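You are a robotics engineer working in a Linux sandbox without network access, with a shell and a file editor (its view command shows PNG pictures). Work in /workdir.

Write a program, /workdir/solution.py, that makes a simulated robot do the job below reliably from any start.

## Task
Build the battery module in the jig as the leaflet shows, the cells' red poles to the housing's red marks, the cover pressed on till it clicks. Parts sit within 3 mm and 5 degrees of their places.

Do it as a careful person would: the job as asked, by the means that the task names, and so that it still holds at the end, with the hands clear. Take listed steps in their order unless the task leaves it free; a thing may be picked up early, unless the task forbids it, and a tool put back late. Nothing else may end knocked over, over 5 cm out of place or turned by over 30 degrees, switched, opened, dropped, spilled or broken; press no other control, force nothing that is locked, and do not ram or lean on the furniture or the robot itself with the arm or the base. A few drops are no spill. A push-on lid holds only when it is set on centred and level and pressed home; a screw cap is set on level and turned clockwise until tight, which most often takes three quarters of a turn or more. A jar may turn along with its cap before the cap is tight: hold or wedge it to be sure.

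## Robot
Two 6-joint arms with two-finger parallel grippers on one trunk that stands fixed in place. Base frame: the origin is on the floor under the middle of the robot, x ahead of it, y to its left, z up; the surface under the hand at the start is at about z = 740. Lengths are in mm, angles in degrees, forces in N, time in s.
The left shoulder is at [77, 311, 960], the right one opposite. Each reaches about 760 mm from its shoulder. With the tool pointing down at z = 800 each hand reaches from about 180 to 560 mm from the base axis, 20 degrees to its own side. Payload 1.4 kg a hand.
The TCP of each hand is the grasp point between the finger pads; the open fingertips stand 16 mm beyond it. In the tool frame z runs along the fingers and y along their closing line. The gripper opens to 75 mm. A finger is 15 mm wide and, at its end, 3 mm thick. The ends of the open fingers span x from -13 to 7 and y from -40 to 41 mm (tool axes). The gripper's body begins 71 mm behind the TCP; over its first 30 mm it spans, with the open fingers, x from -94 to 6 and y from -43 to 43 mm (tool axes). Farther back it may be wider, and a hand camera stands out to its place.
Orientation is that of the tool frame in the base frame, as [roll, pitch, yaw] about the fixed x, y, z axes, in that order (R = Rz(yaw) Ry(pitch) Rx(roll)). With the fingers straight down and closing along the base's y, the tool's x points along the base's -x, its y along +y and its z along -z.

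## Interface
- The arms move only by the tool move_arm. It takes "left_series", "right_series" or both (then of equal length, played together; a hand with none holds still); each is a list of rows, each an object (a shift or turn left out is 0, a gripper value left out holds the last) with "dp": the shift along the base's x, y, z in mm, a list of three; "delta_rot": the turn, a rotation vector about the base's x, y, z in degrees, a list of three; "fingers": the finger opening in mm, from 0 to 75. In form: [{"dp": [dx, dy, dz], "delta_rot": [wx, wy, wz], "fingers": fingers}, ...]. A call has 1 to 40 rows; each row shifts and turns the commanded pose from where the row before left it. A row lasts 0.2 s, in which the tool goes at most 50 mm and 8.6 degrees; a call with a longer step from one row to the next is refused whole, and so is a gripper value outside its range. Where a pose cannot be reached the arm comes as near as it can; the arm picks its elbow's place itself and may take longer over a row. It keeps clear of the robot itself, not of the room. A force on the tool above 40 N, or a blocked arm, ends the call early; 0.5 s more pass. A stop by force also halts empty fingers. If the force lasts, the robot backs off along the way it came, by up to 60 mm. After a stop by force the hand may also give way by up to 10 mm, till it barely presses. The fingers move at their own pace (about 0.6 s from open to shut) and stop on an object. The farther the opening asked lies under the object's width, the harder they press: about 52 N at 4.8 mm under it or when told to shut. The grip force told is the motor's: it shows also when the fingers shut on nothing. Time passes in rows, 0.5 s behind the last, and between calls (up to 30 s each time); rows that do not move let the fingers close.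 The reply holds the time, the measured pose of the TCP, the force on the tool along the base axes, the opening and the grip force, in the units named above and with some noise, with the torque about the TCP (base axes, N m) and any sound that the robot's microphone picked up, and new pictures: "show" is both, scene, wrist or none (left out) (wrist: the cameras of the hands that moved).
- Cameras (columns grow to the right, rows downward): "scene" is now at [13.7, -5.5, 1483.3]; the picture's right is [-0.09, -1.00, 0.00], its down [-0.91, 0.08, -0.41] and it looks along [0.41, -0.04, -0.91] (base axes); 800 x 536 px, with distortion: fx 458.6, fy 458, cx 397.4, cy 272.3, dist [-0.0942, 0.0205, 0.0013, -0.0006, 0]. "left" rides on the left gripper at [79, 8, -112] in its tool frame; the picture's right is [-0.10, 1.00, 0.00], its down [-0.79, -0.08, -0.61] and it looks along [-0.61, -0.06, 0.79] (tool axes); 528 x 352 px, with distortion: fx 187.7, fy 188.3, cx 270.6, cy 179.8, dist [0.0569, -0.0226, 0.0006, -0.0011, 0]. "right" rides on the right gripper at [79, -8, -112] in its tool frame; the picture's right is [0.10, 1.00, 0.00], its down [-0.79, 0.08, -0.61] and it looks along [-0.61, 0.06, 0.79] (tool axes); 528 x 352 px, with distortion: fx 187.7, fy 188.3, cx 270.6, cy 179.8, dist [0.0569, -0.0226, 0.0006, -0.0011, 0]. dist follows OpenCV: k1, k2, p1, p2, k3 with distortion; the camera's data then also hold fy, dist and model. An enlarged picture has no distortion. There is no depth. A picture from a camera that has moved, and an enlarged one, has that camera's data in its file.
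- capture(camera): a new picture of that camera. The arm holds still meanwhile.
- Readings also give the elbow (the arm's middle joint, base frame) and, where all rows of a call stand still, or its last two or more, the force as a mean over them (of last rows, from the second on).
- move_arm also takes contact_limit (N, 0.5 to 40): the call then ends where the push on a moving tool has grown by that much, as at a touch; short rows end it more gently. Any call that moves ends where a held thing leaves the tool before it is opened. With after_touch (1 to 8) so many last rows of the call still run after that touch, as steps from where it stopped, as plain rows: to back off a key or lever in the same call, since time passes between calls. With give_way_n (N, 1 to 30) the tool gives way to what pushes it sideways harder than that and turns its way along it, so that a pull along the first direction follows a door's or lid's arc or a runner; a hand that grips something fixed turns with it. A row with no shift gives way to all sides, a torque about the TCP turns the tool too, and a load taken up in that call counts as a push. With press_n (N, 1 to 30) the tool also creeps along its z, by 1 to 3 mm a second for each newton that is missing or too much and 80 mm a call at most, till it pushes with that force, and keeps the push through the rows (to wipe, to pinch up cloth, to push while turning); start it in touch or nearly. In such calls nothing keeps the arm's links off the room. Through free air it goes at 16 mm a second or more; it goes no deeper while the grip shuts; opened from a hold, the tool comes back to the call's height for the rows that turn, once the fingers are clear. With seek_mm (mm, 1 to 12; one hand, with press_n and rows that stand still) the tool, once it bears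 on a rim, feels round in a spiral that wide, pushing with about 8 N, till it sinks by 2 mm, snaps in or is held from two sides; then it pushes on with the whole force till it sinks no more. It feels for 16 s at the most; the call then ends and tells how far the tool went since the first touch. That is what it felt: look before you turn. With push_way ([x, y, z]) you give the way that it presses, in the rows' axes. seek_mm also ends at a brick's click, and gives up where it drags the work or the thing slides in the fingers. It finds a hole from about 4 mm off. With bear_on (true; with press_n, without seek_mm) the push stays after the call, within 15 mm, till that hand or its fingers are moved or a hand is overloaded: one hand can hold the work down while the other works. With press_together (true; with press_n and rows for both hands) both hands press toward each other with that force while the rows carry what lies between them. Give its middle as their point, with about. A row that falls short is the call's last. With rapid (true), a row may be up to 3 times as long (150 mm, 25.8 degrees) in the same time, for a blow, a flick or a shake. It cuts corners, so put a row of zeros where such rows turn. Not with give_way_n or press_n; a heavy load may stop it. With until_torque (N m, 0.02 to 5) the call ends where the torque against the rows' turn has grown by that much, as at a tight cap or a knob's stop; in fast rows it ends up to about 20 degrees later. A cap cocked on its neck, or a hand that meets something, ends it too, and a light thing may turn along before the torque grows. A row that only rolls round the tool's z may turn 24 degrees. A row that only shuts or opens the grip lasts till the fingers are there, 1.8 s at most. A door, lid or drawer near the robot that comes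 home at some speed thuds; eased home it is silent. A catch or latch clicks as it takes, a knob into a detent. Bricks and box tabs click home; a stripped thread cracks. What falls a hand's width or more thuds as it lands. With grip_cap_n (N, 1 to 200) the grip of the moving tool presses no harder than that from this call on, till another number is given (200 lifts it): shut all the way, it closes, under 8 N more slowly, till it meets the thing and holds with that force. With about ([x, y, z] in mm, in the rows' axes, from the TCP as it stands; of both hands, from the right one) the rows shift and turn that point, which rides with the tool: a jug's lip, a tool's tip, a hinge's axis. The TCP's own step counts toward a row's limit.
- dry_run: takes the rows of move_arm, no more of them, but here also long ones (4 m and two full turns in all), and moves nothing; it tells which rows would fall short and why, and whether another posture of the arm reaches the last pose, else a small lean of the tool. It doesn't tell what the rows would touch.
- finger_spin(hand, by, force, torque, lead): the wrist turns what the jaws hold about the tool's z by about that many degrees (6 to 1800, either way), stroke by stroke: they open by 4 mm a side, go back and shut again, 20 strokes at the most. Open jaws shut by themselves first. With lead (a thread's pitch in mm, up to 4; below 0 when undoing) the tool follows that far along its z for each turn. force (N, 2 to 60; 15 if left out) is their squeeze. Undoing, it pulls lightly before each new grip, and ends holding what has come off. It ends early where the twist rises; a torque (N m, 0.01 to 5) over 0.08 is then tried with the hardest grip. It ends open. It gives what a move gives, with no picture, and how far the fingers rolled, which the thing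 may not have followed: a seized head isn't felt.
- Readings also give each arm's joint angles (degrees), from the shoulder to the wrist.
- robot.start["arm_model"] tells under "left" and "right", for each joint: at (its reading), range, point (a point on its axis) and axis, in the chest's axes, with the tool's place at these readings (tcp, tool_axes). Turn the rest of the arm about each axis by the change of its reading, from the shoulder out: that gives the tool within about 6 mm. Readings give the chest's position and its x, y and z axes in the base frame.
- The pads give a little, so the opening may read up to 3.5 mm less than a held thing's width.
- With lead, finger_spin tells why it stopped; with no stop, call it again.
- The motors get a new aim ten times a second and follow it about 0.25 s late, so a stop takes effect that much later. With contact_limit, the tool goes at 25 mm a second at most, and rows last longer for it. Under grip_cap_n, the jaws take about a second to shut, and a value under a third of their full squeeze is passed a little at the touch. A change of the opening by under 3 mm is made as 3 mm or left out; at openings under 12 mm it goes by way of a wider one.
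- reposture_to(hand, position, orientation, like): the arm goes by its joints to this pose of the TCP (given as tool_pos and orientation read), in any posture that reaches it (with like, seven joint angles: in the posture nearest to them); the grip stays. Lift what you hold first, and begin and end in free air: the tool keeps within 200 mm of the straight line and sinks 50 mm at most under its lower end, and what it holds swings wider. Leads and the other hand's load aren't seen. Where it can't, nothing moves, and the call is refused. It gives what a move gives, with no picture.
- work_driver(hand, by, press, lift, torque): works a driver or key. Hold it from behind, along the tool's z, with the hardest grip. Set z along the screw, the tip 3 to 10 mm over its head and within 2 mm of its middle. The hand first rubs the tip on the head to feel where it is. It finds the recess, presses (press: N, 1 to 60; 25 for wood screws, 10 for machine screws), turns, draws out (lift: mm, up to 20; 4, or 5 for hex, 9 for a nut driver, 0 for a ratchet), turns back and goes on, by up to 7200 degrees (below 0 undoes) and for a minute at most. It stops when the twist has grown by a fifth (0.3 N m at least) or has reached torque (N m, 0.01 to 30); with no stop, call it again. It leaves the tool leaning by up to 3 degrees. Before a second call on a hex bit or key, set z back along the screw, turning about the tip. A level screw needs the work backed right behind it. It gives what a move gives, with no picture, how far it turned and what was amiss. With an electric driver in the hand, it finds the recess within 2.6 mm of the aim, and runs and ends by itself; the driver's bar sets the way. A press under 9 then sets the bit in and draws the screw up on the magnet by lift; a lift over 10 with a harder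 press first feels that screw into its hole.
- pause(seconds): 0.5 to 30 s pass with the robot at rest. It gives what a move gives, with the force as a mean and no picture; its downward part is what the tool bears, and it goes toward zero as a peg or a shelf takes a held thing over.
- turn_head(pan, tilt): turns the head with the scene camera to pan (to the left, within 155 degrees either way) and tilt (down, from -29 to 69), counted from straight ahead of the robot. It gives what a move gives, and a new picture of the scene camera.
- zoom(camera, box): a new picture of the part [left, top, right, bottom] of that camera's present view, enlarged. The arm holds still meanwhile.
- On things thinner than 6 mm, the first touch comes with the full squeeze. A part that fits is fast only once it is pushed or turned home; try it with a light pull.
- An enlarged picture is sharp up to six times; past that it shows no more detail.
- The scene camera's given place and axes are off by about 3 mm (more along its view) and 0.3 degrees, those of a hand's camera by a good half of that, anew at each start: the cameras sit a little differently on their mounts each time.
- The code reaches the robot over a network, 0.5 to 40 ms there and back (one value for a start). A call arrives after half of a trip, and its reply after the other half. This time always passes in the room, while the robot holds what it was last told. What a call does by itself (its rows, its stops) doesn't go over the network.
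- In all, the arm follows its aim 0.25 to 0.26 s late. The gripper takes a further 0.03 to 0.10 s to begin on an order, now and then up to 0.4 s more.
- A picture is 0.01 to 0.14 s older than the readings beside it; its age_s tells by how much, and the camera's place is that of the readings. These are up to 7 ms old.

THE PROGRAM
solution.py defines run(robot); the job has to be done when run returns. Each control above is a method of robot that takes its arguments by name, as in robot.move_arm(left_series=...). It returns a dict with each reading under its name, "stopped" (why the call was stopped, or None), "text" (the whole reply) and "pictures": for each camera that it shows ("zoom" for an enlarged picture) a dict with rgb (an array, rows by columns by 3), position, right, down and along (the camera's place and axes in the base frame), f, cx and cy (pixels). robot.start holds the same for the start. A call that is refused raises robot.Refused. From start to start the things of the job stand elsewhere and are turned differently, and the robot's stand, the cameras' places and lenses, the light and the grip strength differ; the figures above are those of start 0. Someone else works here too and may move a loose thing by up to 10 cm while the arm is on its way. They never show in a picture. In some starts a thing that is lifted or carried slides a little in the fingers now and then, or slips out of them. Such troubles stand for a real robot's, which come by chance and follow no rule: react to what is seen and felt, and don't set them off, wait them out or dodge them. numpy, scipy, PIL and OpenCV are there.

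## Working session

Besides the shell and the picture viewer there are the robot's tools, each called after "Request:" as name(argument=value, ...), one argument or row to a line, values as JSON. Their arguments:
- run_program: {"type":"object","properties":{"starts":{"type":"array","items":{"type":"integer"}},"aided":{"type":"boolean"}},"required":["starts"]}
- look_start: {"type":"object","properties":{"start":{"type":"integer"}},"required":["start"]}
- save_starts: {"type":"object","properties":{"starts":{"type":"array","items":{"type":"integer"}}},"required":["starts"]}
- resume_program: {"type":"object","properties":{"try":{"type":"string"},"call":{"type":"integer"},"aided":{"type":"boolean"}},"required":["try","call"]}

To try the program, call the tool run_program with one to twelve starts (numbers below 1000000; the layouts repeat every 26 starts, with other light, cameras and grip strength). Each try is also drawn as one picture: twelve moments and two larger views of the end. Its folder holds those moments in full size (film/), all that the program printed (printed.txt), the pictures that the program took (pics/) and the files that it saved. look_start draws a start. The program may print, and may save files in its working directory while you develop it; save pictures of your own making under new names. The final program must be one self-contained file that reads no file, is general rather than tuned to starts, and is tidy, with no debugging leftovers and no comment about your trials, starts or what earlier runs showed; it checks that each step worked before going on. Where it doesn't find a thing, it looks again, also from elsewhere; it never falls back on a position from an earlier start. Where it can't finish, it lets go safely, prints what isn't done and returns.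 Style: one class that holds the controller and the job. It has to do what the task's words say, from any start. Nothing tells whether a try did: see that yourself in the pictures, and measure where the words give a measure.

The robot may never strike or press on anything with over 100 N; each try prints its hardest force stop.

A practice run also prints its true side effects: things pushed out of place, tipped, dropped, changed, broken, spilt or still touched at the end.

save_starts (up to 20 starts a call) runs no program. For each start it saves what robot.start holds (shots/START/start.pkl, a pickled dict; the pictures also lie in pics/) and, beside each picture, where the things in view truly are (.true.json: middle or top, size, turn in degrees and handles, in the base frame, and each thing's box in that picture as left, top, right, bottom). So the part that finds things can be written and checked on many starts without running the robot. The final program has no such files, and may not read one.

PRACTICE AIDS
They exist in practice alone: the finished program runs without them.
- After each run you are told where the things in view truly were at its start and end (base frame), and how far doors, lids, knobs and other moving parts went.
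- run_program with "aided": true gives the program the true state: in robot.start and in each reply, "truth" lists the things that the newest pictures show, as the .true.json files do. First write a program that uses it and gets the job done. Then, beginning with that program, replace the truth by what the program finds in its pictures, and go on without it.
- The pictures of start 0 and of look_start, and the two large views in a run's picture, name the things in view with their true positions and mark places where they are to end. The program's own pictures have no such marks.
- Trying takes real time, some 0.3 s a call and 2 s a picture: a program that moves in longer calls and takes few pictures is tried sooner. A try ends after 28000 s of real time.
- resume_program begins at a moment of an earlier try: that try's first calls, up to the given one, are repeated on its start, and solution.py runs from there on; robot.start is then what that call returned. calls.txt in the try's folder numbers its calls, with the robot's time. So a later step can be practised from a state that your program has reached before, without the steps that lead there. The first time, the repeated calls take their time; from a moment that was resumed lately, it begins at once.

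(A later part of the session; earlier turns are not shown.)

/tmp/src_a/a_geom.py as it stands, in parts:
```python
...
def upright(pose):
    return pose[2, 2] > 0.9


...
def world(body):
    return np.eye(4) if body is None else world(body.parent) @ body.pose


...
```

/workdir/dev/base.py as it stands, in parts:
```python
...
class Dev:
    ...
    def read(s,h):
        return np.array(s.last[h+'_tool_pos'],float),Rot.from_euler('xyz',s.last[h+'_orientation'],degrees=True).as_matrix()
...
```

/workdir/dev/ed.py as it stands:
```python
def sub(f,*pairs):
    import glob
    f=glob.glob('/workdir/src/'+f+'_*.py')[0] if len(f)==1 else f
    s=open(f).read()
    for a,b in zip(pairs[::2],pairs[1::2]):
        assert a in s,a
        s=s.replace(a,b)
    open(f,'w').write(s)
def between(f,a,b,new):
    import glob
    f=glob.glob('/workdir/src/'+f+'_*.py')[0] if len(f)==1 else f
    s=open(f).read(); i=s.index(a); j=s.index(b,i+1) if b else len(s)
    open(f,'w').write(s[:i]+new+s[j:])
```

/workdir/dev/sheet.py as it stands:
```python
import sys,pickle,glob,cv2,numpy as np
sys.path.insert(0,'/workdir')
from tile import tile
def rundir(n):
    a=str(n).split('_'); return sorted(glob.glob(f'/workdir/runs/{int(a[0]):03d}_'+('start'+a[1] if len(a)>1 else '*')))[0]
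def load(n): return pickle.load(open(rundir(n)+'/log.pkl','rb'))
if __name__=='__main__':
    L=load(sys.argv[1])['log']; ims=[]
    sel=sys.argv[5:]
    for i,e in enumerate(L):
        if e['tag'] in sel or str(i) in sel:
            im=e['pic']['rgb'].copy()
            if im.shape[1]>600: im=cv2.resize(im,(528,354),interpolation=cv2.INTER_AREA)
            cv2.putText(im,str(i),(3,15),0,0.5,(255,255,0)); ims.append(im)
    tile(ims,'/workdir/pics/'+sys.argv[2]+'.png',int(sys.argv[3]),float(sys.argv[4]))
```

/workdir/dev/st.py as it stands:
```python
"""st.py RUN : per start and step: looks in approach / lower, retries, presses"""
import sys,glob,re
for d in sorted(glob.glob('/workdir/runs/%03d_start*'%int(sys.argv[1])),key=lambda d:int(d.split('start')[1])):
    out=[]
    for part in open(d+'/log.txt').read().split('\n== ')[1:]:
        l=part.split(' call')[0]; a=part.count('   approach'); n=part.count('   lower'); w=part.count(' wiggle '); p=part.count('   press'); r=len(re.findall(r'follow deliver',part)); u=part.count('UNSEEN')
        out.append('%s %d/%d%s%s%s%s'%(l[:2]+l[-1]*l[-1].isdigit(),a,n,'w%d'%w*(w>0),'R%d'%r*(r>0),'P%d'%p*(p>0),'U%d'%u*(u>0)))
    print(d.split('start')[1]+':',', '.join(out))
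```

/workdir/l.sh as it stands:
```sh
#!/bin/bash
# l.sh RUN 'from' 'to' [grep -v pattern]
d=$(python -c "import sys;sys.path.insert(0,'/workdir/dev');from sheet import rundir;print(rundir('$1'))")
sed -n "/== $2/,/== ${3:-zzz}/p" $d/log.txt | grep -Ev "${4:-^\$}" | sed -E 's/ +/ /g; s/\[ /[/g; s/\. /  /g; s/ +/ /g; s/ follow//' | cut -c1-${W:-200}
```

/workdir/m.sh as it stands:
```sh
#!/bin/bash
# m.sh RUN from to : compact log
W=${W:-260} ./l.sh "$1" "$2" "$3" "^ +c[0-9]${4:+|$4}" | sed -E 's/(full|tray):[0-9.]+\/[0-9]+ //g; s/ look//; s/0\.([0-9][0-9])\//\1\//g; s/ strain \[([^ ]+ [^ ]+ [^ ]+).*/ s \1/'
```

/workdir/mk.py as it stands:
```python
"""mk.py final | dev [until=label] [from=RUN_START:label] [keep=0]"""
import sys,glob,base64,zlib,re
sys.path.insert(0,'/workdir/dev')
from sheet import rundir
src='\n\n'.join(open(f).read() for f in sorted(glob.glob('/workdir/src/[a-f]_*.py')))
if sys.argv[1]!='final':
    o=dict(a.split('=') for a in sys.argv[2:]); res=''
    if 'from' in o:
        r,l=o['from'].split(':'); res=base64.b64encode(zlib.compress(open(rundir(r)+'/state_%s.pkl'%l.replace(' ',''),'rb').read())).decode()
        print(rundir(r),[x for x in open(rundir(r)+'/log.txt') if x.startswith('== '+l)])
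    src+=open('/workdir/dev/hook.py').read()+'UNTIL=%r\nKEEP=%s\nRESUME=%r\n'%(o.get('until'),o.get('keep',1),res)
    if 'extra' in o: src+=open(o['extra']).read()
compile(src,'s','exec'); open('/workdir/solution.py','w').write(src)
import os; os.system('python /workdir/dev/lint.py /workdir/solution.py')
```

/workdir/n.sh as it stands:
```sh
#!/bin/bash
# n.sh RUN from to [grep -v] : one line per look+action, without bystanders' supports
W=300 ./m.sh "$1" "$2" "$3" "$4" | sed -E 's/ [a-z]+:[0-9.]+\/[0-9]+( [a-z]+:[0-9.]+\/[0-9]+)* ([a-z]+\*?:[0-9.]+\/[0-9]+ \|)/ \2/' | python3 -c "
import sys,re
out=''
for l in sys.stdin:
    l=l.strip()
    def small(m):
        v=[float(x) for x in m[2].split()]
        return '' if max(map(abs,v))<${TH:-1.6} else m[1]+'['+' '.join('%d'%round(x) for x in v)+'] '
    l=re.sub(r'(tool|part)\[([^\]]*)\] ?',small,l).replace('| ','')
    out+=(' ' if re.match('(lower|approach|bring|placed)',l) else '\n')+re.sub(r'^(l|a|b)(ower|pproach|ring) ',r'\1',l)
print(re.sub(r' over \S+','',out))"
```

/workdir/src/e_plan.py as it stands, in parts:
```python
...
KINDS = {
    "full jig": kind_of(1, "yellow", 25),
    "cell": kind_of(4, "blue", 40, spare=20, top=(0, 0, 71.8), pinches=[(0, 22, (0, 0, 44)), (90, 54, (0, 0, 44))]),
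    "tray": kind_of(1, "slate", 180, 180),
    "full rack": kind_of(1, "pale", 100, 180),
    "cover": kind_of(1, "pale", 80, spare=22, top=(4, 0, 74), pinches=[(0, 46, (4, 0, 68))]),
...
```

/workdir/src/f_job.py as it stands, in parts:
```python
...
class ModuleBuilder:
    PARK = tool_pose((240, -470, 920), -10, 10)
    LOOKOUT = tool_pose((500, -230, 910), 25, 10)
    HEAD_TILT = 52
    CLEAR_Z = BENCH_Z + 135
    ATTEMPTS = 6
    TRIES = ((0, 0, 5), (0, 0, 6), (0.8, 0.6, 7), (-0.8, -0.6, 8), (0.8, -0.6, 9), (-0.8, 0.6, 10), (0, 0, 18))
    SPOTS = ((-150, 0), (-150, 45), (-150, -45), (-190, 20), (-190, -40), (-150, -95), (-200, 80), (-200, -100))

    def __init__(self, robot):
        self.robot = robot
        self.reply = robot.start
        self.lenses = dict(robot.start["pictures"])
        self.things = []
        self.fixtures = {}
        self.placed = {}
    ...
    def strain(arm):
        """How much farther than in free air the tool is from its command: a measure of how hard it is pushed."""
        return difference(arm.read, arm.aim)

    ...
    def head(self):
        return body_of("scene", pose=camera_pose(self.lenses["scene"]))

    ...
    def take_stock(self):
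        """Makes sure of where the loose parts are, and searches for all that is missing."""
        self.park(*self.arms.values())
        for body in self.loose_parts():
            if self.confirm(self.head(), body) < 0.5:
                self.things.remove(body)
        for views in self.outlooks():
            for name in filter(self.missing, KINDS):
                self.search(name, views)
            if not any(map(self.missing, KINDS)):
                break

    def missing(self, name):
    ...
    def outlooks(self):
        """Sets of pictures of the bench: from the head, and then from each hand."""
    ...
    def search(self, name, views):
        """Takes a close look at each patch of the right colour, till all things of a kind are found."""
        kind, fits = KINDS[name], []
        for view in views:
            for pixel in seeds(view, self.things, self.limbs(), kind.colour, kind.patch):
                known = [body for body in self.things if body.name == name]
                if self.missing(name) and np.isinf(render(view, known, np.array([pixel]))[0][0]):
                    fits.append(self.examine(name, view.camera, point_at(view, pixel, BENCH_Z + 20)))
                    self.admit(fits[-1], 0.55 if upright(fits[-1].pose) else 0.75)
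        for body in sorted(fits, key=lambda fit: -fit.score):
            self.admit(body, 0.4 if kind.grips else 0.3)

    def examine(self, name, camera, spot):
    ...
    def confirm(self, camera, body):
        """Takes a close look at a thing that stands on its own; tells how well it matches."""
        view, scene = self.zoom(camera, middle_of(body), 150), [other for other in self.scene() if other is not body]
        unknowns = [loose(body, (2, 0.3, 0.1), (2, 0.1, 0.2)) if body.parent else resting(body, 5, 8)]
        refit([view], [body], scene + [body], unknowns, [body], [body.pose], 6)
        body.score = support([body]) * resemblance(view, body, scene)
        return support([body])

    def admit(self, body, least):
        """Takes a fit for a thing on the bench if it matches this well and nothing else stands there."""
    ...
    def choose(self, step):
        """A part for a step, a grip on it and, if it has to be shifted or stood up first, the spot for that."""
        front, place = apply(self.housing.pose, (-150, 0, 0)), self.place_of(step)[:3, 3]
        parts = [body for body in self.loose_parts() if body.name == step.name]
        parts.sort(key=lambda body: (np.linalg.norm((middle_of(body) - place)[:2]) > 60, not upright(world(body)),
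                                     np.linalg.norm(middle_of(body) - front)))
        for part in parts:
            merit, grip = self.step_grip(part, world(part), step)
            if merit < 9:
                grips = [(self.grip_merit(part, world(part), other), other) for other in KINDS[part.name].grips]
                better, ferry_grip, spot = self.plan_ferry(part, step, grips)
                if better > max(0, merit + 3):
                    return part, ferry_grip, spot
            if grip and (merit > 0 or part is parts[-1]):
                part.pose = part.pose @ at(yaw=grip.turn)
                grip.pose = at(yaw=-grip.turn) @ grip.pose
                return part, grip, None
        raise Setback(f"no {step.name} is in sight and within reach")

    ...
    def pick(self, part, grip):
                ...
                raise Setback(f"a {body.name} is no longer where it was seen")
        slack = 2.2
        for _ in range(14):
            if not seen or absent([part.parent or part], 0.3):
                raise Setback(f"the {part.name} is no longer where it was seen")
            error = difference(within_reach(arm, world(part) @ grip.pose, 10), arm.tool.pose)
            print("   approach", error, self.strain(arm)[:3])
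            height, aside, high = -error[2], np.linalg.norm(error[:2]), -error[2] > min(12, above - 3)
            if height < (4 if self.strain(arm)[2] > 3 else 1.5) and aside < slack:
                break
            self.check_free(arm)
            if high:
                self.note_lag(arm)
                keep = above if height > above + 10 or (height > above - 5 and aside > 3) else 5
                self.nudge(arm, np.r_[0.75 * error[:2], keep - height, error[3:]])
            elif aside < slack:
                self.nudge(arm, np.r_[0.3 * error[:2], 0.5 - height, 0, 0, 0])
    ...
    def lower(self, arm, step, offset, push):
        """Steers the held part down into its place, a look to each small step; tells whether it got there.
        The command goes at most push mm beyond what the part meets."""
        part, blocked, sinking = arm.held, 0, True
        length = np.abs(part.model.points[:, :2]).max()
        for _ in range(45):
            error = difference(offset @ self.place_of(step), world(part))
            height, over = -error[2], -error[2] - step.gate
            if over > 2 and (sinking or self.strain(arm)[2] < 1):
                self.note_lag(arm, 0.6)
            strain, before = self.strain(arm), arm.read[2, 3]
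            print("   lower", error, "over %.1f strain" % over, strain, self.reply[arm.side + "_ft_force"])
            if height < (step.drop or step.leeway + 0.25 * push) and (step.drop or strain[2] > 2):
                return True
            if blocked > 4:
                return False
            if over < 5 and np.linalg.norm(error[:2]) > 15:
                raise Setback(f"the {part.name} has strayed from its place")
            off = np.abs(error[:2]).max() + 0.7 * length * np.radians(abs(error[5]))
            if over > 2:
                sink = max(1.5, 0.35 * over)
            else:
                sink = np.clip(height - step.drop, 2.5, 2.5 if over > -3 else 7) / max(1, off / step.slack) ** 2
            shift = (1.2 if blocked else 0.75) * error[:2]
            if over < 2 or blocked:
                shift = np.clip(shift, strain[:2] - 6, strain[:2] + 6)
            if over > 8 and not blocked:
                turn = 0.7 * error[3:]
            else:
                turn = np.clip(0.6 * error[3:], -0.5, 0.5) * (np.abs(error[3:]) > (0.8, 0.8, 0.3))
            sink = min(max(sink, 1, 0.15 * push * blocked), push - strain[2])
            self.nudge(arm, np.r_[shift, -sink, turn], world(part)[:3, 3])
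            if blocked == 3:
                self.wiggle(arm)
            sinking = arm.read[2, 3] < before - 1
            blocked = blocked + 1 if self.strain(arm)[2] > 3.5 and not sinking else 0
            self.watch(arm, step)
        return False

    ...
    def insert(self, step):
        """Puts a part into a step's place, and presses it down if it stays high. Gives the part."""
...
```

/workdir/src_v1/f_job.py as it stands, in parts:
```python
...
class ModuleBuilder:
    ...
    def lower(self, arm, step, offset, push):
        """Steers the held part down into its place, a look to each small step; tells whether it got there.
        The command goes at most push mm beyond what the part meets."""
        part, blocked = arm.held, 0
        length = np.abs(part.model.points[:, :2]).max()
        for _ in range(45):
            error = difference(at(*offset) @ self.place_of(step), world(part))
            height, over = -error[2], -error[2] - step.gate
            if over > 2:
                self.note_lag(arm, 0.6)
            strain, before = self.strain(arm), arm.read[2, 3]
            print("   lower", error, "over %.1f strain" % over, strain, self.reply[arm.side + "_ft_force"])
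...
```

```bash
cd /workdir && cat > /tmp/e2.py <<'EOF'
import sys; sys.path.insert(0,'/workdir/dev')
from ed import *
sub('f','''    TRIES = ((0, 0, 5), (0, 0, 6), (0.8, 0.6, 7), (-0.8, -0.6, 8), (0.8, -0.6, 9), (-0.8, 0.6, 10), (0, 0, 18))
''','''    TOUCH = 4.0
    TRIES = ((0, 0, 8), (0, 0, 10), (0.8, 0.6, 12), (-0.8, -0.6, 14), (0.8, -0.6, 16), (-0.8, 0.6, 18), (0, 0, 28))
''','''(4 if self.strain(arm)[2] > 3 else 1.5)''','''(4 if arm.force[2] > self.TOUCH + 1 else 1.5)''',
'''        The command goes at most push mm beyond what the part meets."""''','''        It pushes with about push N at the most."""''',
'''            if over > 2 and (sinking or self.strain(arm)[2] < 1):
''','''            touching = arm.force[2] > self.TOUCH
            if over > 2 and not touching:
''','''            if height < (step.drop or step.leeway + 0.25 * push) and (step.drop or strain[2] > 2):
''','''            if height < step.drop if step.drop else touching and height < step.leeway + 0.16 * push:
''','''            sink = min(max(sink, 1, 0.15 * push * blocked), push - strain[2])
''','''            sink = min(max(sink, 1, 0.1 * push * blocked), (push - arm.force[2]) / 1.8, push + 4 - strain[2])
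''','''            sinking = arm.read[2, 3] < before - 1
            blocked = blocked + 1 if self.strain(arm)[2] > 3.5 and not sinking else 0
''','''            blocked = blocked + 1 if arm.force[2] > self.TOUCH and arm.read[2, 3] > before - 1 else 0
''','''part, blocked, sinking = arm.held, 0, True''','''part, blocked = arm.held, 0''',
'''            if grip and (merit > 0 or part is parts[-1]):''','''            if merit > (-10 if part is parts[-1] else 0):''')
EOF
python /tmp/e2.py; W=200 ./l.sh 29_9 'frame' 'zzz' 'examine|^ +c[0-9]' | grep -E "has|stock|choose|MISS|board" | head -40
```

```text
 #324 choose [621 -194.4 739.8 0 0 37.1] right merit -4.7 q [9 85.3 0 101.9 13.2 -119 ] 1.4s
 #325 stock 26 pictures
 has full jig [512.9 -51.3 747.5 0 0 -0 ] full:0.83/126 
 has housing [512.6 -51.7 747.7 -0 -0 0 ] hous:0.97/309 
 has tray [502.4 -292.5 748 0 0 0 ] tray:0.27/81 
 has full rack [616.5 181.9 747.7 -0 0 -0.1] full:0.94/215 
 has separator [510.8 -25.6 763.7 0.1 -0.2 -0.3] sepa:0.87/27 T[-3 -3 -0 -0 0.]
 has separator [511.8 -51.6 763.7 0 -0.1 -0.6] sepa:0.82/35 T[-3 -2 -0 -1 0.]
 has separator [511.7 -79 763.7 -0 -0 -0.8] sepa:0.73/56 T[-2 -1 -0 -1 0.]
 has cover [626.3 -388.3 738.9 0.1 -0 1.6] cove:0.76/512 T[-4 3 -1 1 0.]
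 has frame [619.9 -192.9 739.6 0 0 37.3] fram:0.91/256 T[-3 0 -0 0 0.]
 has bar [484.2 -305 747.9 0 -0 12.2] bar:0.89/77 T[-3 1 -0 0 0.]
 has bar [476.7 -365.1 747.9 0 0 -0.3] bar:0.93/79 T[-2 2 -0 -0 0.]
 has red pillar [526 -328.1 748 -0 -0 0.1] red:0.93/52 T[-3 2 1 0 0.]
 has black pillar [525.8 -377.6 748 -0 -0 12 ] blac:0.92/49 T[-3 2 1 -3 0.]
 has bar [485.9 -218.7 755.1 1 91 0.5] bar:0.88/71 T[-2 0 -0 1 90.]
 has board [571.7 -249.9 753.4 14.7 178.1 4.8] boar:0.87/26 T[-3 1 -0 3 180.]
 #326 choose [619.9 -192.9 739.6 0 0 37.3] right merit -4.7 q [9.2 85.3 0 101.9 13.2 -118.9] 1.2s
 #329 stock 78 pictures
 has full jig [512.9 -51.3 747.5 0 0 -0 ] full:0.57/24 
 has housing [512.2 -51.9 747.7 -0 -0 0.1] hous:0.00/0 
 has tray [502.4 -292.5 748 0 0 0 ] tray:0.00/0 
 has full rack [616.5 181.9 747.7 -0 0 -0.1] full:0.73/63 
 has separator [510.9 -25.5 763.7 0 -0.2 -0.1] sepa:0.00/0 T[-3 -3 -0 -0 0.]
 has separator [511.6 -51.8 763.7 0 -0.1 -0.4] sepa:0.00/0 T[-3 -2 -0 -0 0.]
 has separator [511.6 -79.1 763.7 -0 -0 -0.5] sepa:0.00/0 T[-2 -1 -0 -0 0.]
 has frame [621.9 -194 740 -0 -0 37.7] fram:0.78/14 T[-1 -1 0 1 0.]
 has board [832.3 58.3 749.7 47.1 -56.5 70.7] boar:0.70/29 T[256 303 5 93 180.]
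MISSING cover bar red pillar black pillar
 #330 choose [621.9 -194 740 -0 -0 37.7] right merit -5.3 q [9 85.2 0 102.1 13.1 -119.5] 0.8s
== board call 1195 t 1819
board: no board is in sight and within reach
 #357 stock 29 pictures
 has full jig [512.9 -51.3 747.5 0 0 -0 ] full:0.93/295 
 has housing [512.7 -51.9 747.7 -0 -0 -0.1] hous:0.93/269 
 has tray [502.4 -292.5 748 0 0 0 ] tray:0.00/0 
 has full rack [616.5 181.9 747.7 -0 0 -0.1] full:0.73/63 
 has separator [512.4 -25 763.7 0 -0.1 -0.2] sepa:0.69/9 T[-2 -2 -0 -0 0.]
 has separator [512.8 -51.3 763.7 -0 -0 -0.6] sepa:0.69/9 T[-2 -1 -0 -1 0.]
 has separator [512.4 -78.9 763.7 -0 -0.1 -0 ] sepa:0.69/9 T[-2 -2 -0 -0 0.]
```

```bash
cd /workdir && cat > /tmp/e3.py <<'EOF'
import sys; sys.path.insert(0,'/workdir/dev')
from ed import *
sub('f','''            if self.confirm(self.head(), body) < 0.5:
                self.things.remove(body)
        for views in self.outlooks():
            for name in filter(self.missing, KINDS):
                self.search(name, views)
            if not any(map(self.missing, KINDS)):
                break
''','''            if not upright(world(body)) or self.confirm(self.head(), body) < 0.5:
                self.things.remove(body)
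        fits = []
        for views in self.outlooks():
            for name in filter(self.missing, KINDS):
                fits += self.search(name, views)
            if not any(map(self.missing, KINDS)):
                break
        for body in sorted(fits, key=lambda fit: -fit.score):
            self.admit(body, 0.4)
''','''till all things of a kind are found."""''','''till all of a kind are found. Gives the fits."""''',
'''            self.admit(body, 0.4 if kind.grips else 0.3)
''','''            self.admit(body, 0.55 if not upright(body.pose) else 0.4 if kind.grips else 0.3)
        return fits
''')
EOF
python /tmp/e3.py; grep -l "left the tool" runs/*/log.txt | while read f; do echo $f; grep "left the tool" $f | cut -c1-230; done; ls -d runs/*/ | wc -l; python mk.py dev
```

```text
runs/023_start11/log.txt
     c168 follow travel r 37 [339.  -44.8 923.6] F [ 0.4  0.4 -0.2] w 0.0 41.0 stopped in row 5 (right hand): the held thing left the tool; the commanded pose is now the measured one stopped in row 5 (right hand): the held thing l
cell 4: the part slipped out of the fingers stopped in row 5 (right hand): the held thing left the tool; the commanded pose is now the measured one
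runs/023_start3/log.txt
     c49 follow travel r 17 [516.8  84.2 909.2] F [0.8 0.8 0.1] w 0.0 35.5 stopped in row 6 (right hand): the held thing left the tool; the commanded pose is now the measured one stopped in row 6 (right hand): the held thing left 
cell 1: the part slipped out of the fingers stopped in row 6 (right hand): the held thing left the tool; the commanded pose is now the measured one
runs/029_start5/log.txt
     c142 follow travel r 15 [369.   -6.2 906.5] F [ 1.1 -0.1 -0.6] w 0.0 42.0 stopped in row 4 (right hand): the held thing left the tool; the commanded pose is now the measured one stopped in row 4 (right hand): the held thing l
58
```

Request:
run_program(
  starts=[0,1,2,4,9,10,12,13],
  aided=true,
)

```text
start 0: the program ran to its end; ended at 1361 s after 1601 calls; force stops 0; side effects: none; picture: runs/030_start0/film.png
truly, at the start (base frame, mm): prismatic cell middle [519.0, 278.0, 783.0], turned -116.0 degrees; prismatic cell middle [395.0, 202.0, 783.0], turned -117.0 degrees; prismatic cell middle [371.0, 62.0, 783.0], turned -69.0 degrees; prismatic cell middle [461.0, 120.0, 783.0], turned -109.0 degrees; cell separator middle [620.0, 231.0, 777.0], turned -90.0 degrees; cell separator middle [620.0, 184.0, 777.0], turned -90.0 degrees; cell separator middle [620.0, 139.0, 777.0], turned -90.0 degrees; pole frame middle [630.0, -196.0, 746.0], turned -92.0 degrees; sense board middle [529.0, -245.0, 762.0], turned -90.0 degrees; bus bar middle [490.0, -237.0, 757.0], turned -91.0 degrees; bus bar middle [479.0, -295.0, 757.0], turned -90.0 degrees; bus bar middle [482.0, -361.0, 757.0], turned -93.0 degrees; red terminal pillar middle [529.0, -330.0, 764.0], turned -90.0 degrees; black terminal pillar middle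 [529.0, -380.0, 764.0], turned -90.0 degrees; vented cover middle [693.0, -406.0, 777.0], turned -74.0 degrees
truly, at the end (base frame, mm): prismatic cell middle [516.0, -64.0, 795.0], turned -90.0 degrees; prismatic cell middle [516.0, -10.0, 795.0], turned -90.0 degrees; prismatic cell middle [516.0, -91.0, 795.0], turned 90.0 degrees; pole frame middle [516.0, -50.0, 830.0], turned -90.0 degrees; sense board middle [516.0, -50.0, 834.0], turned -90.0 degrees; bus bar middle [533.0, -23.0, 836.0], turned -90.0 degrees; bus bar middle [533.0, -77.0, 836.0], turned -90.0 degrees; bus bar middle [498.0, -50.0, 836.0], turned -90.0 degrees; red terminal pillar middle [500.0, -10.0, 844.0], turned 8.0 degrees; black terminal pillar middle [499.0, -91.0, 844.0], turned 13.0 degrees; vented cover middle [515.0, -50.0, 829.0], turned -90.0 degrees
cell 1: the cell slipped out of the fingers
cell 2: the cell slipped out of the fingers
The module is built and its cover has clicked.

start 1: the program ran to its end; ended at 1194 s after 1512 calls; force stops 0; side effects: none; picture: runs/030_start1/film.png
truly, at the start (base frame, mm): prismatic cell middle [392.0, 166.0, 783.0], turned -67.0 degrees; prismatic cell middle [470.0, 215.0, 783.0], turned -82.0 degrees; prismatic cell middle [501.0, 146.0, 783.0], turned -83.0 degrees; prismatic cell middle [390.0, 14.0, 783.0], turned -122.0 degrees; cell separator middle [620.0, 231.0, 777.0], turned -90.0 degrees; cell separator middle [620.0, 184.0, 777.0], turned -90.0 degrees; cell separator middle [620.0, 139.0, 777.0], turned -90.0 degrees; pole frame middle [625.0, -158.0, 746.0], turned -93.0 degrees; sense board middle [529.0, -245.0, 762.0], turned -90.0 degrees; bus bar middle [495.0, -229.0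, 757.0], turned -98.0 degrees; bus bar middle [479.0, -295.0, 757.0], turned -90.0 degrees; bus bar middle [489.0, -361.0, 757.0], turned -109.0 degrees; red terminal pillar middle [529.0, -330.0, 764.0], turned -90.0 degrees; black terminal pillar middle [529.0, -380.0, 764.0], turned -90.0 degrees; vented cover middle [753.0, -309.0, 777.0], turned -65.0 degrees
truly, at the end (base frame, mm): prismatic cell middle [516.0, -90.0, 795.0], turned 90.0 degrees; prismatic cell middle [516.0, -63.0, 795.0], turned -90.0 degrees; prismatic cell middle [516.0, -37.0, 795.0], turned 90.0 degrees; prismatic cell middle [516.0, -9.0, 795.0], turned -90.0 degrees; pole frame middle [516.0, -50.0, 830.0], turned -90.0 degrees; sense board middle [516.0, -51.0, 834.0], turned -90.0 degrees; bus bar middle [533.0, -23.0, 836.0], turned -91.0 degrees; bus bar middle [533.0, -77.0, 836.0], turned -89.0 degrees; bus bar middle [498.0, -50.0, 836.0], turned -90.0 degrees; red terminal pillar middle [499.0, -9.0, 844.0], turned 7.0 degrees; black terminal pillar middle [500.0, -90.0, 844.0], turned 10.0 degrees; vented cover middle [515.0, -50.0, 829.0], turned -90.0 degrees
The module is built and its cover has clicked.

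start 2: the program ran to its end; ended at 1418 s after 1721 calls; force stops 0; side effects: none; picture: runs/030_start2/film.png
truly, at the start (base frame, mm): prismatic cell middle [487.0, 331.0, 783.0], turned -64.0 degrees; prismatic cell middle [497.0, 231.0, 783.0], turned -109.0 degrees; prismatic cell middle [409.0, 177.0, 783.0], turned -66.0 degrees; prismatic cell middle [533.0, 121.0, 783.0], turned -96.0 degrees; cell separator middle [620.0, 231.0, 777.0], turned -90.0 degrees; cell separator middle [620.0, 184.0, 777.0], turned -90.0 degrees; cell separator middle [620.0, 139.0, 777.0], turned -90.0 degrees; pole frame middle [626.0, -174.0, 746.0], turned -100.0 degrees; sense board middle [529.0, -245.0, 762.0], turned -90.0 degrees; bus bar middle [487.0, -235.0, 757.0], turned -93.0 degrees; bus bar middle [481.0, -300.0, 757.0], turned -91.0 degrees; bus bar middle [493.0, -364.0, 757.0], turned -82.0 degrees; red terminal pillar middle [529.0, -330.0, 764.0], turned -90.0 degrees; black terminal pillar middle [529.0, -380.0, 764.0], turned -90.0 degrees; vented cover middle [713.0, -345.0, 777.0], turned -85.0 degrees; four-cell housing middle [515.0, -50.0, 799.0], turned -90.0 degrees
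truly, at the end (base frame, mm): prismatic cell middle [516.0, -63.0, 795.0], turned -90.0 degrees; prismatic cell middle [516.0, -37.0, 795.0], turned 90.0 degrees; prismatic cell middle [516.0, -10.0, 795.0], turned -90.0 degrees; prismatic cell middle [516.0, -91.0, 795.0], turned 90.0 degrees; cell separator middle [515.0, -77.0, 793.0], turned -90.0 degrees; cell separator middle [516.0, -50.0, 793.0], turned -89.0 degrees; cell separator middle [515.0, -23.0, 793.0], turned -90.0 degrees; pole frame middle [516.0, -51.0, 830.0], turned -90.0 degrees; sense board middle [516.0, -50.0, 834.0], turned -90.0 degrees; bus bar middle [532.0, -23.0, 836.0], turned -91.0 degrees; bus bar middle [533.0, -78.0, 836.0], turned -90.0 degrees; bus bar middle [499.0, -50.0, 836.0], turned -90.0 degrees; red terminal pillar middle [499.0, -9.0, 844.0], turned 6.0 degrees; black terminal pillar middle [500.0, -91.0, 844.0], turned 12.0 degrees; vented cover middle [515.0, -50.0, 829.0], turned -90.0 degrees
bar 3: the bar has strayed from its place
The module is built and its cover has clicked.

start 4: the program ran to its end; ended at 1207 s after 1518 calls; force stops 0; side effects: none; picture: runs/030_start4/film.png
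truly, at the start (base frame, mm): prismatic cell middle [383.0, 286.0, 783.0], turned -89.0 degrees; prismatic cell middle [483.0, 205.0, 783.0], turned -85.0 degrees; prismatic cell middle [374.0, 133.0, 783.0], turned -104.0 degrees; prismatic cell middle [504.0, 135.0, 783.0], turned -95.0 degrees; cell separator middle [620.0, 231.0, 777.0], turned -90.0 degrees; cell separator middle [620.0, 184.0, 777.0], turned -90.0 degrees; cell separator middle [620.0, 139.0, 777.0], turned -90.0 degrees; pole frame middle [665.0, -217.0, 746.0], turned -57.0 degrees; sense board middle [529.0, -245.0, 762.0], turned -90.0 degrees; bus bar middle [496.0, -221.0, 757.0], turned -84.0 degrees; bus bar middle [490.0, -296.0, 757.0], turned -93.0 degrees; bus bar middle [494.0, -359.0, 757.0], turned -101.0 degrees; red terminal pillar middle [529.0, -330.0, 764.0], turned -90.0 degrees; black terminal pillar middle [529.0, -380.0, 764.0], turned -90.0 degrees; vented cover middle [667.0, -377.0, 777.0], turned -78.0 degrees
truly, at the end (base frame, mm): prismatic cell middle [515.0, -64.0, 795.0], turned -90.0 degrees; prismatic cell middle [515.0, -37.0, 795.0], turned 91.0 degrees; prismatic cell middle [516.0, -10.0, 795.0], turned -90.0 degrees; prismatic cell middle [516.0, -91.0, 795.0], turned 90.0 degrees; pole frame middle [516.0, -51.0, 830.0], turned -90.0 degrees; sense board middle [516.0, -51.0, 834.0], turned -90.0 degrees; bus bar middle [533.0, -23.0, 836.0], turned -91.0 degrees; bus bar middle [533.0, -78.0, 836.0], turned -89.0 degrees; bus bar middle [498.0, -51.0, 836.0], turned -90.0 degrees; red terminal pillar middle [499.0, -10.0, 844.0], turned 10.0 degrees; black terminal pillar middle [499.0, -91.0, 844.0], turned 6.0 degrees; vented cover middle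 [515.0, -50.0, 829.0], turned -90.0 degrees
cell 2: the cell slipped out of the fingers
frame: the frame is no longer where it was seen
The module is built and its cover has clicked.

start 9: the program ran to its end; ended at 1262 s after 1573 calls; force stops 1, the hardest at 40 N; side effects: none; picture: runs/030_start9/film.png
truly, at the start (base frame, mm): prismatic cell middle [475.0, 308.0, 783.0], turned -49.0 degrees; prismatic cell middle [520.0, 244.0, 783.0], turned -70.0 degrees; prismatic cell middle [446.0, 193.0, 783.0], turned -85.0 degrees; prismatic cell middle [425.0, 99.0, 783.0], turned -112.0 degrees; cell separator middle [620.0, 231.0, 777.0], turned -90.0 degrees; cell separator middle [620.0, 184.0, 777.0], turned -90.0 degrees; cell separator middle [620.0, 139.0, 777.0], turned -90.0 degrees; pole frame middle [623.0, -193.0, 746.0], turned -53.0 degrees; sense board middle [529.0, -245.0, 762.0], turned -90.0 degrees; bus bar middle [484.0, -219.0, 757.0], turned -87.0 degrees; bus bar middle [487.0, -306.0, 757.0], turned -78.0 degrees; bus bar middle [479.0, -367.0, 757.0], turned -90.0 degrees; red terminal pillar middle [529.0, -330.0, 764.0], turned -90.0 degrees; black terminal pillar middle [529.0, -380.0, 764.0], turned -90.0 degrees; vented cover middle [630.0, -391.0, 777.0], turned -89.0 degrees
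truly, at the end (base frame, mm): prismatic cell middle [516.0, -64.0, 795.0], turned -90.0 degrees; prismatic cell middle [516.0, -91.0, 795.0], turned 90.0 degrees; prismatic cell middle [516.0, -10.0, 795.0], turned -90.0 degrees; pole frame middle [516.0, -51.0, 830.0], turned -90.0 degrees; sense board middle [516.0, -51.0, 834.0], turned -89.0 degrees; bus bar middle [534.0, -23.0, 836.0], turned -90.0 degrees; bus bar middle [533.0, -78.0, 836.0], turned -90.0 degrees; bus bar middle [499.0, -50.0, 836.0], turned -90.0 degrees; red terminal pillar middle [499.0, -10.0, 844.0], turned 9.0 degrees; black terminal pillar middle [499.0, -91.0, 844.0], turned 9.0 degrees; vented cover middle [515.0, -50.0, 829.0], turned -90.0 degrees
frame: the right arm stopped in row 1 (right hand): the force on the tool passed its limit at 40 N (the readings are from after the stop); the commanded pose is now the measured one
The module is built and its cover has clicked.

start 10: the program ran to its end; ended at 1236 s after 1499 calls; force stops 0; side effects: none; picture: runs/030_start10/film.png
truly, at the start (base frame, mm): prismatic cell middle [408.0, 160.0, 783.0], turned -100.0 degrees; prismatic cell middle [394.0, 234.0, 783.0], turned -107.0 degrees; prismatic cell middle [484.0, 162.0, 783.0], turned -88.0 degrees; prismatic cell middle [535.0, 95.0, 783.0], turned -87.0 degrees; cell separator middle [620.0, 231.0, 777.0], turned -90.0 degrees; cell separator middle [620.0, 184.0, 777.0], turned -90.0 degrees; cell separator middle [620.0, 139.0, 777.0], turned -90.0 degrees; pole frame middle [612.0, -292.0, 746.0], turned -90.0 degrees; sense board middle [529.0, -245.0, 762.0], turned -90.0 degrees; bus bar middle [479.0, -223.0, 757.0], turned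 -90.0 degrees; bus bar middle [485.0, -281.0, 757.0], turned -85.0 degrees; bus bar middle [483.0, -370.0, 757.0], turned -92.0 degrees; red terminal pillar middle [529.0, -330.0, 764.0], turned -90.0 degrees; black terminal pillar middle [529.0, -380.0, 764.0], turned -90.0 degrees; vented cover middle [769.0, -327.0, 777.0], turned -92.0 degrees
truly, at the end (base frame, mm): prismatic cell middle [515.0, -10.0, 795.0], turned -89.0 degrees; prismatic cell middle [515.0, -64.0, 795.0], turned -91.0 degrees; prismatic cell middle [516.0, -37.0, 795.0], turned 90.0 degrees; prismatic cell middle [516.0, -91.0, 795.0], turned 90.0 degrees; pole frame middle [516.0, -50.0, 830.0], turned 90.0 degrees; sense board middle [516.0, -49.0, 834.0], turned -90.0 degrees; bus bar middle [532.0, -24.0, 836.0], turned -90.0 degrees; bus bar middle [532.0, -78.0, 836.0], turned -89.0 degrees; bus bar middle [498.0, -50.0, 836.0], turned -90.0 degrees; red terminal pillar middle [498.0, -11.0, 844.0], turned 10.0 degrees; black terminal pillar middle [499.0, -92.0, 844.0], turned 12.0 degrees; vented cover middle [515.0, -50.0, 829.0], turned -90.0 degrees
The module is built and its cover has clicked.

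start 12: the program ran to its end; ended at 1264 s after 1530 calls; force stops 0; side effects: none; picture: runs/030_start12/film.png
truly, at the start (base frame, mm): prismatic cell middle [514.0, 306.0, 783.0], turned -124.0 degrees; prismatic cell middle [418.0, 182.0, 783.0], turned -115.0 degrees; prismatic cell middle [529.0, 207.0, 783.0], turned -63.0 degrees; prismatic cell middle [533.0, 78.0, 783.0], turned -70.0 degrees; cell separator middle [620.0, 231.0, 777.0], turned -90.0 degrees; cell separator middle [620.0, 184.0, 777.0], turned -90.0 degrees; cell separator middle [620.0, 139.0, 777.0], turned -90.0 degrees; pole frame middle [616.0, -198.0, 746.0], turned -71.0 degrees; sense board middle [529.0, -245.0, 762.0], turned -90.0 degrees; bus bar middle [482.0, -228.0, 757.0], turned -97.0 degrees; bus bar middle [486.0, -292.0, 757.0], turned -74.0 degrees; bus bar middle [482.0, -369.0, 757.0], turned -82.0 degrees; red terminal pillar middle [529.0, -330.0, 764.0], turned -90.0 degrees; black terminal pillar middle [529.0, -380.0, 764.0], turned -90.0 degrees; vented cover middle [675.0, -410.0, 777.0], turned -64.0 degrees
truly, at the end (base frame, mm): prismatic cell middle [516.0, -90.0, 795.0], turned 90.0 degrees; prismatic cell middle [516.0, -37.0, 795.0], turned 90.0 degrees; prismatic cell middle [516.0, -10.0, 795.0], turned -90.0 degrees; pole frame middle [516.0, -51.0, 830.0], turned -90.0 degrees; sense board middle [516.0, -51.0, 834.0], turned -90.0 degrees; bus bar middle [534.0, -23.0, 836.0], turned -90.0 degrees; bus bar middle [533.0, -78.0, 836.0], turned -90.0 degrees; bus bar middle [500.0, -50.0, 836.0], turned -89.0 degrees; red terminal pillar middle [499.0, -9.0, 844.0], turned 10.0 degrees; black terminal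 pillar middle [500.0, -90.0, 844.0], turned 13.0 degrees; vented cover middle [515.0, -50.0, 829.0], turned -90.0 degrees
The module is built and its cover has clicked.

start 13: the program ran to its end; ended at 1368 s after 1720 calls; force stops 0; side effects: none; picture: runs/030_start13/film.png
truly, at the start (base frame, mm): prismatic cell middle [399.0, 227.0, 783.0], turned -71.0 degrees; prismatic cell middle [515.0, 257.0, 783.0], turned -101.0 degrees; prismatic cell middle [522.0, 184.0, 783.0], turned -109.0 degrees; prismatic cell middle [423.0, 99.0, 783.0], turned -78.0 degrees; cell separator middle [620.0, 231.0, 777.0], turned -90.0 degrees; cell separator middle [620.0, 184.0, 777.0], turned -90.0 degrees; cell separator middle [620.0, 139.0, 777.0], turned -90.0 degrees; pole frame middle [608.0, -248.0, 746.0], turned -91.0 degrees; sense board middle [529.0, -245.0, 762.0], turned -90.0 degrees; bus bar middle [480.0, -223.0, 757.0], turned -92.0 degrees; bus bar middle [493.0, -302.0, 757.0], turned -98.0 degrees; bus bar middle [479.0, -367.0, 757.0], turned -90.0 degrees; red terminal pillar middle [529.0, -330.0, 764.0], turned -90.0 degrees; black terminal pillar middle [529.0, -380.0, 764.0], turned -90.0 degrees; vented cover middle [626.0, -404.0, 777.0], turned -81.0 degrees
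truly, at the end (base frame, mm): prismatic cell middle [516.0, -91.0, 795.0], turned 90.0 degrees; prismatic cell middle [516.0, -64.0, 795.0], turned -90.0 degrees; prismatic cell middle [516.0, -37.0, 795.0], turned 90.0 degrees; prismatic cell middle [516.0, -10.0, 795.0], turned -90.0 degrees; pole frame middle [516.0, -51.0, 830.0], turned -90.0 degrees; sense board middle [516.0, -52.0, 834.0], turned -90.0 degrees; bus bar middle [533.0, -23.0, 836.0], turned -89.0 degrees; bus bar middle [533.0, -78.0, 836.0], turned -90.0 degrees; red terminal pillar middle [499.0, -10.0, 844.0], turned 6.0 degrees; black terminal pillar middle [499.0, -92.0, 844.0], turned -11.0 degrees; vented cover middle [515.0, -50.0, 829.0], turned -90.0 degrees
The module is built and its cover has clicked.
```

```bash
cd /workdir; python dev/st.py 30; ./n.sh 30_9 'frame' 'board' 'has|examine' | cut -c1-200 | head -60
```

```text
0: ce1 8/19, ce4 9/28, ce2 17/39, ce3 10/27, se1 5/23, se2 4/26, se3 4/21, fr 4/18, bo 4/17, ba1 4/17, ba3 4/18, ba2 4/16, re 4/16, bl 4/14, co 4/29P9U2
1: ce1 5/18, ce4 10/25, ce2 10/27, ce3 8/25, se1 5/26, se2 4/25, se3 4/22, fr 9/30, bo 8/18, ba1 4/17, ba3 4/17, ba2 4/16, re 4/17, bl 4/15, co 4/28P9U2
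2: ce1 10/29, ce4 8/30, ce2 8/28, ce3 9/29, se1 6/24, se2 4/24, se3 5/20, fr 8/26, bo 5/18, ba1 5/18, ba3 8/54w2, ba2 6/19, re 5/19, bl 4/17, co 4/30P8U2
4: ce1 5/18, ce4 9/27, ce2 16/27, ce3 9/26U2, se1 7/24, se2 6/24, se3 4/24, fr 5/19U3, bo 5/16, ba1 5/15, ba3 5/17, ba2 5/17, re 4/18, bl 4/17, co 4/26P8U2
9: ce1 6/19, ce4 10/26, ce2 8/28, ce3 10/27, se1 6/29, se2 5/26, se3 5/25, fr 15/31, bo 5/14, ba1 5/19, ba3 5/16, ba2 9/17, re 4/17, bl 4/15, co 4/26P9U2
10: ce1 9/27, ce4 8/27, ce2 8/28, ce3 8/26, se1 4/22, se2 5/24, se3 4/19, fr 5/18, bo 4/17, ba1 5/19, ba3 4/16, ba2 4/20w1, re 4/18, bl 4/16, co 5/31P7U2
12: ce1 9/27, ce4 8/29, ce2 9/25, ce3 8/29, se1 4/28, se2 4/25, se3 4/27, fr 5/16, bo 4/17, ba1 7/16, ba3 4/17, ba2 5/17, re 9/17, bl 4/16, co 4/26P7U2
13: ce1 6/16, ce4 10/28, ce2 10/28, ce3 8/27, se1 5/25, se2 5/25, se3 4/23, fr 4/16, bo 20/26, ba1 10/28, ba3 12/29, ba2 11/28, re 7/18, bl 6/15, co 4/29P9U2

== frame call 856 t 1136
#280 choose [620.9 -194.4 739.8 0 0 37.1] right merit 7.6 q [5.5 85.8 0 94.2 0 58.4] FERRY [363.3 -51.7 740 0 0 30 ] 2.2s
#281 d14 fram:90/354 tool[-6 2 2 1 1 0] T[-1 -2 -1 0 0.] a[6.8 -1 -46 -0.9 -0.8 -1.6] [0 0 0.]
#282 d4 fram:90/240 tool[2 -3 0 0 0 -1] part[0 -2 0 0 0 -1] T[-1 -4 -1 -1 0.] a[-0.3 0.2 -15.6 -0.3 -0.1 0.3] [-0.3 1.6 1 ]
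#283 d4 fram:93/231 T[-2 -3 -1 0 0.] a[-0.6 -0.2 -6.2 -0 0.1 0.3] [0.2 0.4 0.7]
#284 d4 fram:92/227 T[-2 -2 -0 0 0.] a[-0.9 -0.2 -1.9 -0.1 0.2 0.3] [0.7 0.7 2.3]
#285 d4 fram:92/226 T[-2 -3 0 0 0.] a[-1.3 -0.3 -1.4 -0.1 0.4 0.3] [1.2 0.6 2.6]
frame: the right arm stopped in row 1 (right hand): the force on the tool passed its limit at 40 N (the readings are from after the stop); the commanded pose is now the measured one
#286 stock 10 pictures
#287 choose [623 -191.4 739.8 0 0 37.7] right merit 7.9 q [5.7 85.9 0 94.2 0 58.1] FERRY [363.4 -51.7 740 0 0 30 ] 2.1s
#288 d14 fram:87/328 tool[0 3 -2 0 0 0] part[2 -2 -1 0 0 0] T[-2 -1 -1 0 0.] a[7.8 -1.7 -41.7 0 2 -1.7] [0 0 0.]
#289 d4 fram:91/228 tool[0 -2 0 0 0 0] part[0 -2 0 0 0 0] T[-2 -3 -1 -0 0.] a[-2.7 -4.9 -15.1 -0.1 1.1 -0.2] [4.9 2.8 0.5]
#290 d4 fram:93/240 T[-3 -3 -1 0 0.] a[-1.1 -2.8 -13.9 0.1 0.2 0.2] [0.6 0.8 -0.8]
#291 d4 fram:93/225 T[-3 -2 -0 0 0.] a[2.2 1.4 -6.1 0.2 -0.9 0.6] [-2.4 -2 0.1]
#292 d4 fram:95/228 T[-4 -2 -0 1 0.] a[-0.4 1.3 -4 0.1 -0.5 0.6] [-1 -1.7 0.2]
#293 d4 fram:93/217 T[-4 -1 -0 2 0.] a[1.4 1.6 -1.1 -0.2 -1 0.6] [-2.8 -1.8 0.4]
#294 d8 fram*:91/193 tool[0 -2 -4 1 0 0] T[-2 -2 -2 1 9.]
#295 d12 fram*:91/272 tool[0 0 4 0 1 0] T[-3 -1 1 -0 1.] b[5.5 4.1 -4.1 0.1 -1.8 0.1] [0 0 0.] l[5.8 4.1 -29.1 0.1 -1.8 0.1] s 0 0 0
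#296 d3 fram*:92/298 tool[1 -2 -1 0 0 0] T[-2 -1 -0 -0 0.] l[-0.9 0.1 -22.7 -0.3 -0.6 0.4] s 0.4 1.1 -0.8
#297 d3 fram*:93/293 T[-2 -1 0 -0 1.] l[-2.5 -0.5 -20.5 -0.6 0.2 0.4] s 0.9 0.4 0.4
#298 d3 fram*:95/282 T[-1 -1 -0 0 0.] l[-1 -0.2 -15 0 0.2 0.1] s 0.4 0.5 -0.5
#299 d3 fram*:96/285 T[-1 -1 -1 0 0.] l[0.1 0.5 -11.4 0.1 0 0.1] s -0.1 -0.1 -0.1
#300 d3 fram*:95/284 T[-1 -1 -0 0 0.] l[0.1 0.2 -8.9 0.2 0.1 0.1] s -0.1 0 0.2
#301 d3 fram*:93/284 T[-1 -1 -1 -0 0.] l[-0.3 -0.7 -4.2 0.1 0.4 0.1] s -0.1 0.1 -0.4
#302 d3 fram*:94/294 T[-1 -1 -1 -0 0.] l[0.5 -0.6 -3 0.3 0.4 0.2] s -0.2 0.4 0.1
#303 d3 fram*:93/296 T[-0 -1 -2 0 0.] l[-0.2 -0.8 -1.3 0.1 0.6 0 ] s 0.3 0.3 0
#304 d3 fram*:93/293 T[-0 -1 -2 0 0.] l[-0.2 -0.7 1.9 0.3 0.8 0.1] s 0.5 0.3 -0.2
#305 d3 fram*:92/299 T[-0 -1 -2 -0 0.] l[-0 -0.7 2.4 0.1 0.8 0.2] s 0.8 0.2 1.5
#306 choose [363.9 -51.5 740 -0 0 29.8] right merit 14.5 q [39.3 35.9 96 45.6 14.8 -80.2] 0.0s
#307 d14 fram:76/320 T[-2 -1 -0 0 0.] a[1.9 3.2 -40.9 -0 -1.1 1 ] [0 0 0.]
#308 d4 fram:93/248 T[-2 -1 -0 0 0.] a[-0.9 0.5 -13.8 -0.8 0.2 0.4] [0.8 1.4 -1.3]
#309 d4 fram:92/228 T[-2 -1 -0 0 0.] a[-0 -0.4 -4.3 -0.2 -0.5 0.1] [-0.3 0.7 -0.8]
#310 d4 fram:91/221 T[-2 -1 -0 0 0.] a[-0.6 -1 -0.4 -0.3 -0.4 0.1] [0.2 1.3 -1.1]
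#311 d8 fram*:74/208 tool[1 -7 -2 4 1 1] T[-1 -7 -0 1 0.]
#312 d12 fram*:79/260 T[-2 -1 -0 -0 1.] b[-2.6 -2.5 -0.2 -0.6 1 -1.6] [0 0 0.] l[-2.6 -2.4 -51.2 -0.6 1 -1.6] s 0 0 0
#313 d3 fram*:84/277 T[-1 -2 -1 0 0.] l[-1.4 0.8 -46.5 -0.2 0.1 -0.2] s 0.3 -0.5 0.4
#314 d3 fram*:87/264 T[-1 -2 -0 0 1.] l[2.2 2.8 -39 0.1 -1.1 -0.1] s -0.9 -1 -0.7
#315 d3 fram*:85/238 tool[1 -2 0 0 0 0] T[-2 -2 -1 -0 1.] l[0.8 2.8 -32.5 0.2 -1 0.6] s -0.8 -0.3 -1.2
#316 d3 fram*:83/254 T[-2 -1 -0 -0 0.] l[-0.5 1.1 -30.2 0.1 0.2 0.4] s -0 -0.1 -0.6
#317 d3 fram*:84/238 T[-1 -1 -1 -0 0.] l[-0.2 -0.7 -28.5 0.2 -0 0.3] s 0 0.3 -0.3
#318 d3 fram*:82/237 T[-2 -2 -1 -0 0.] l[-0.6 -1 -27.8 0.1 0.2 0.3] s 0.5 1.1 0.6
#319 d3 fram*:87/212 T[-1 -2 -1 -0 0.] l[0.9 -0.2 -24.2 0.4 -0.3 0.4] s -0.5 0.9 -0.9
#320 d3 fram*:85/225 T[-2 -1 -0 -0 0.] l[0.1 -0.7 -24.2 0.3 0 0.3] s -0.3 1.1 0.5
#321 d3 fram*:86/224 T[-1 -1 -0 -0 0.] l[0.6 -0.3 -23 0.4 -0.1 0.1] s -0.3 0.2 1.5
#322 d3 fram*:89/235 T[-2 -1 -1 -0 0.] l[0.1 -0.7 -20.8 0.6 -0 0.3] s -0.1 1 2.8
#323 d3 fram*:85/220 T[-1 -1 -1 -0 0.] l[-0.3 -0.8 -17.7 0.2 0.1 0.2] s 0.1 1.2 3.2
#324 d3 fram*:86/206 T[-1 -1 -0 0 0.] l[-0.3 -0.9 -14 0.2 0.5 0 ] s 0.7 1.9 3
#325 d3 fram*:81/191 T[-2 -1 -0 -0 0.] l[1.2 0.5 -7.9 0.4 -0.2 0.2] s -0.5 0.9 0.7
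#326 d3 fram*:81/202 T[-2 -1 -0 0 0.] l[-0.9 -0.3 -8.2 0.2 0.6 0.1] s 0.3 1.4 4.1
#327 d3 fram*:89/178 T[-2 -1 -1 -0 0.] l[0.7 0.6 -2.5 0.4 0.1 0.2] s -0.5 1.1 2.4
#328 d3 fram*:87/176 T[-2 -1 -0 -0 0.] l[-0.3 0.1 -2.3 0.2 0.4 0.2] s -0.4 1.5 3.9
#329 d3 fram*:87/163 T[-2 -1 -0 -0 0.] l[0.7 0.6 0.1 0.3 0.3 0.2] s -0.9 1.1 4.3
#330 d3 fram*:89/163 T[-2 -1 -1 0 0.] l[0.5 0.4 0.3 0.3 0.4 0.1] s -1.1 0.6 5.8
#331 d3 fram*:90/153 T[-2 -1 -1 0 0.] l[0.5 0.4 0.2 0.2 0.3 0.2] s -1.5 0.4 7.7
#332 d4 fram:86/238 tool[1 -2 -3 0 0 0] T[-2 -1 -1 0 0.] placed [0.5 0.1 -0.3 0 0 -0 ] 0.859504132231405
== board call 1018 t 1324
```

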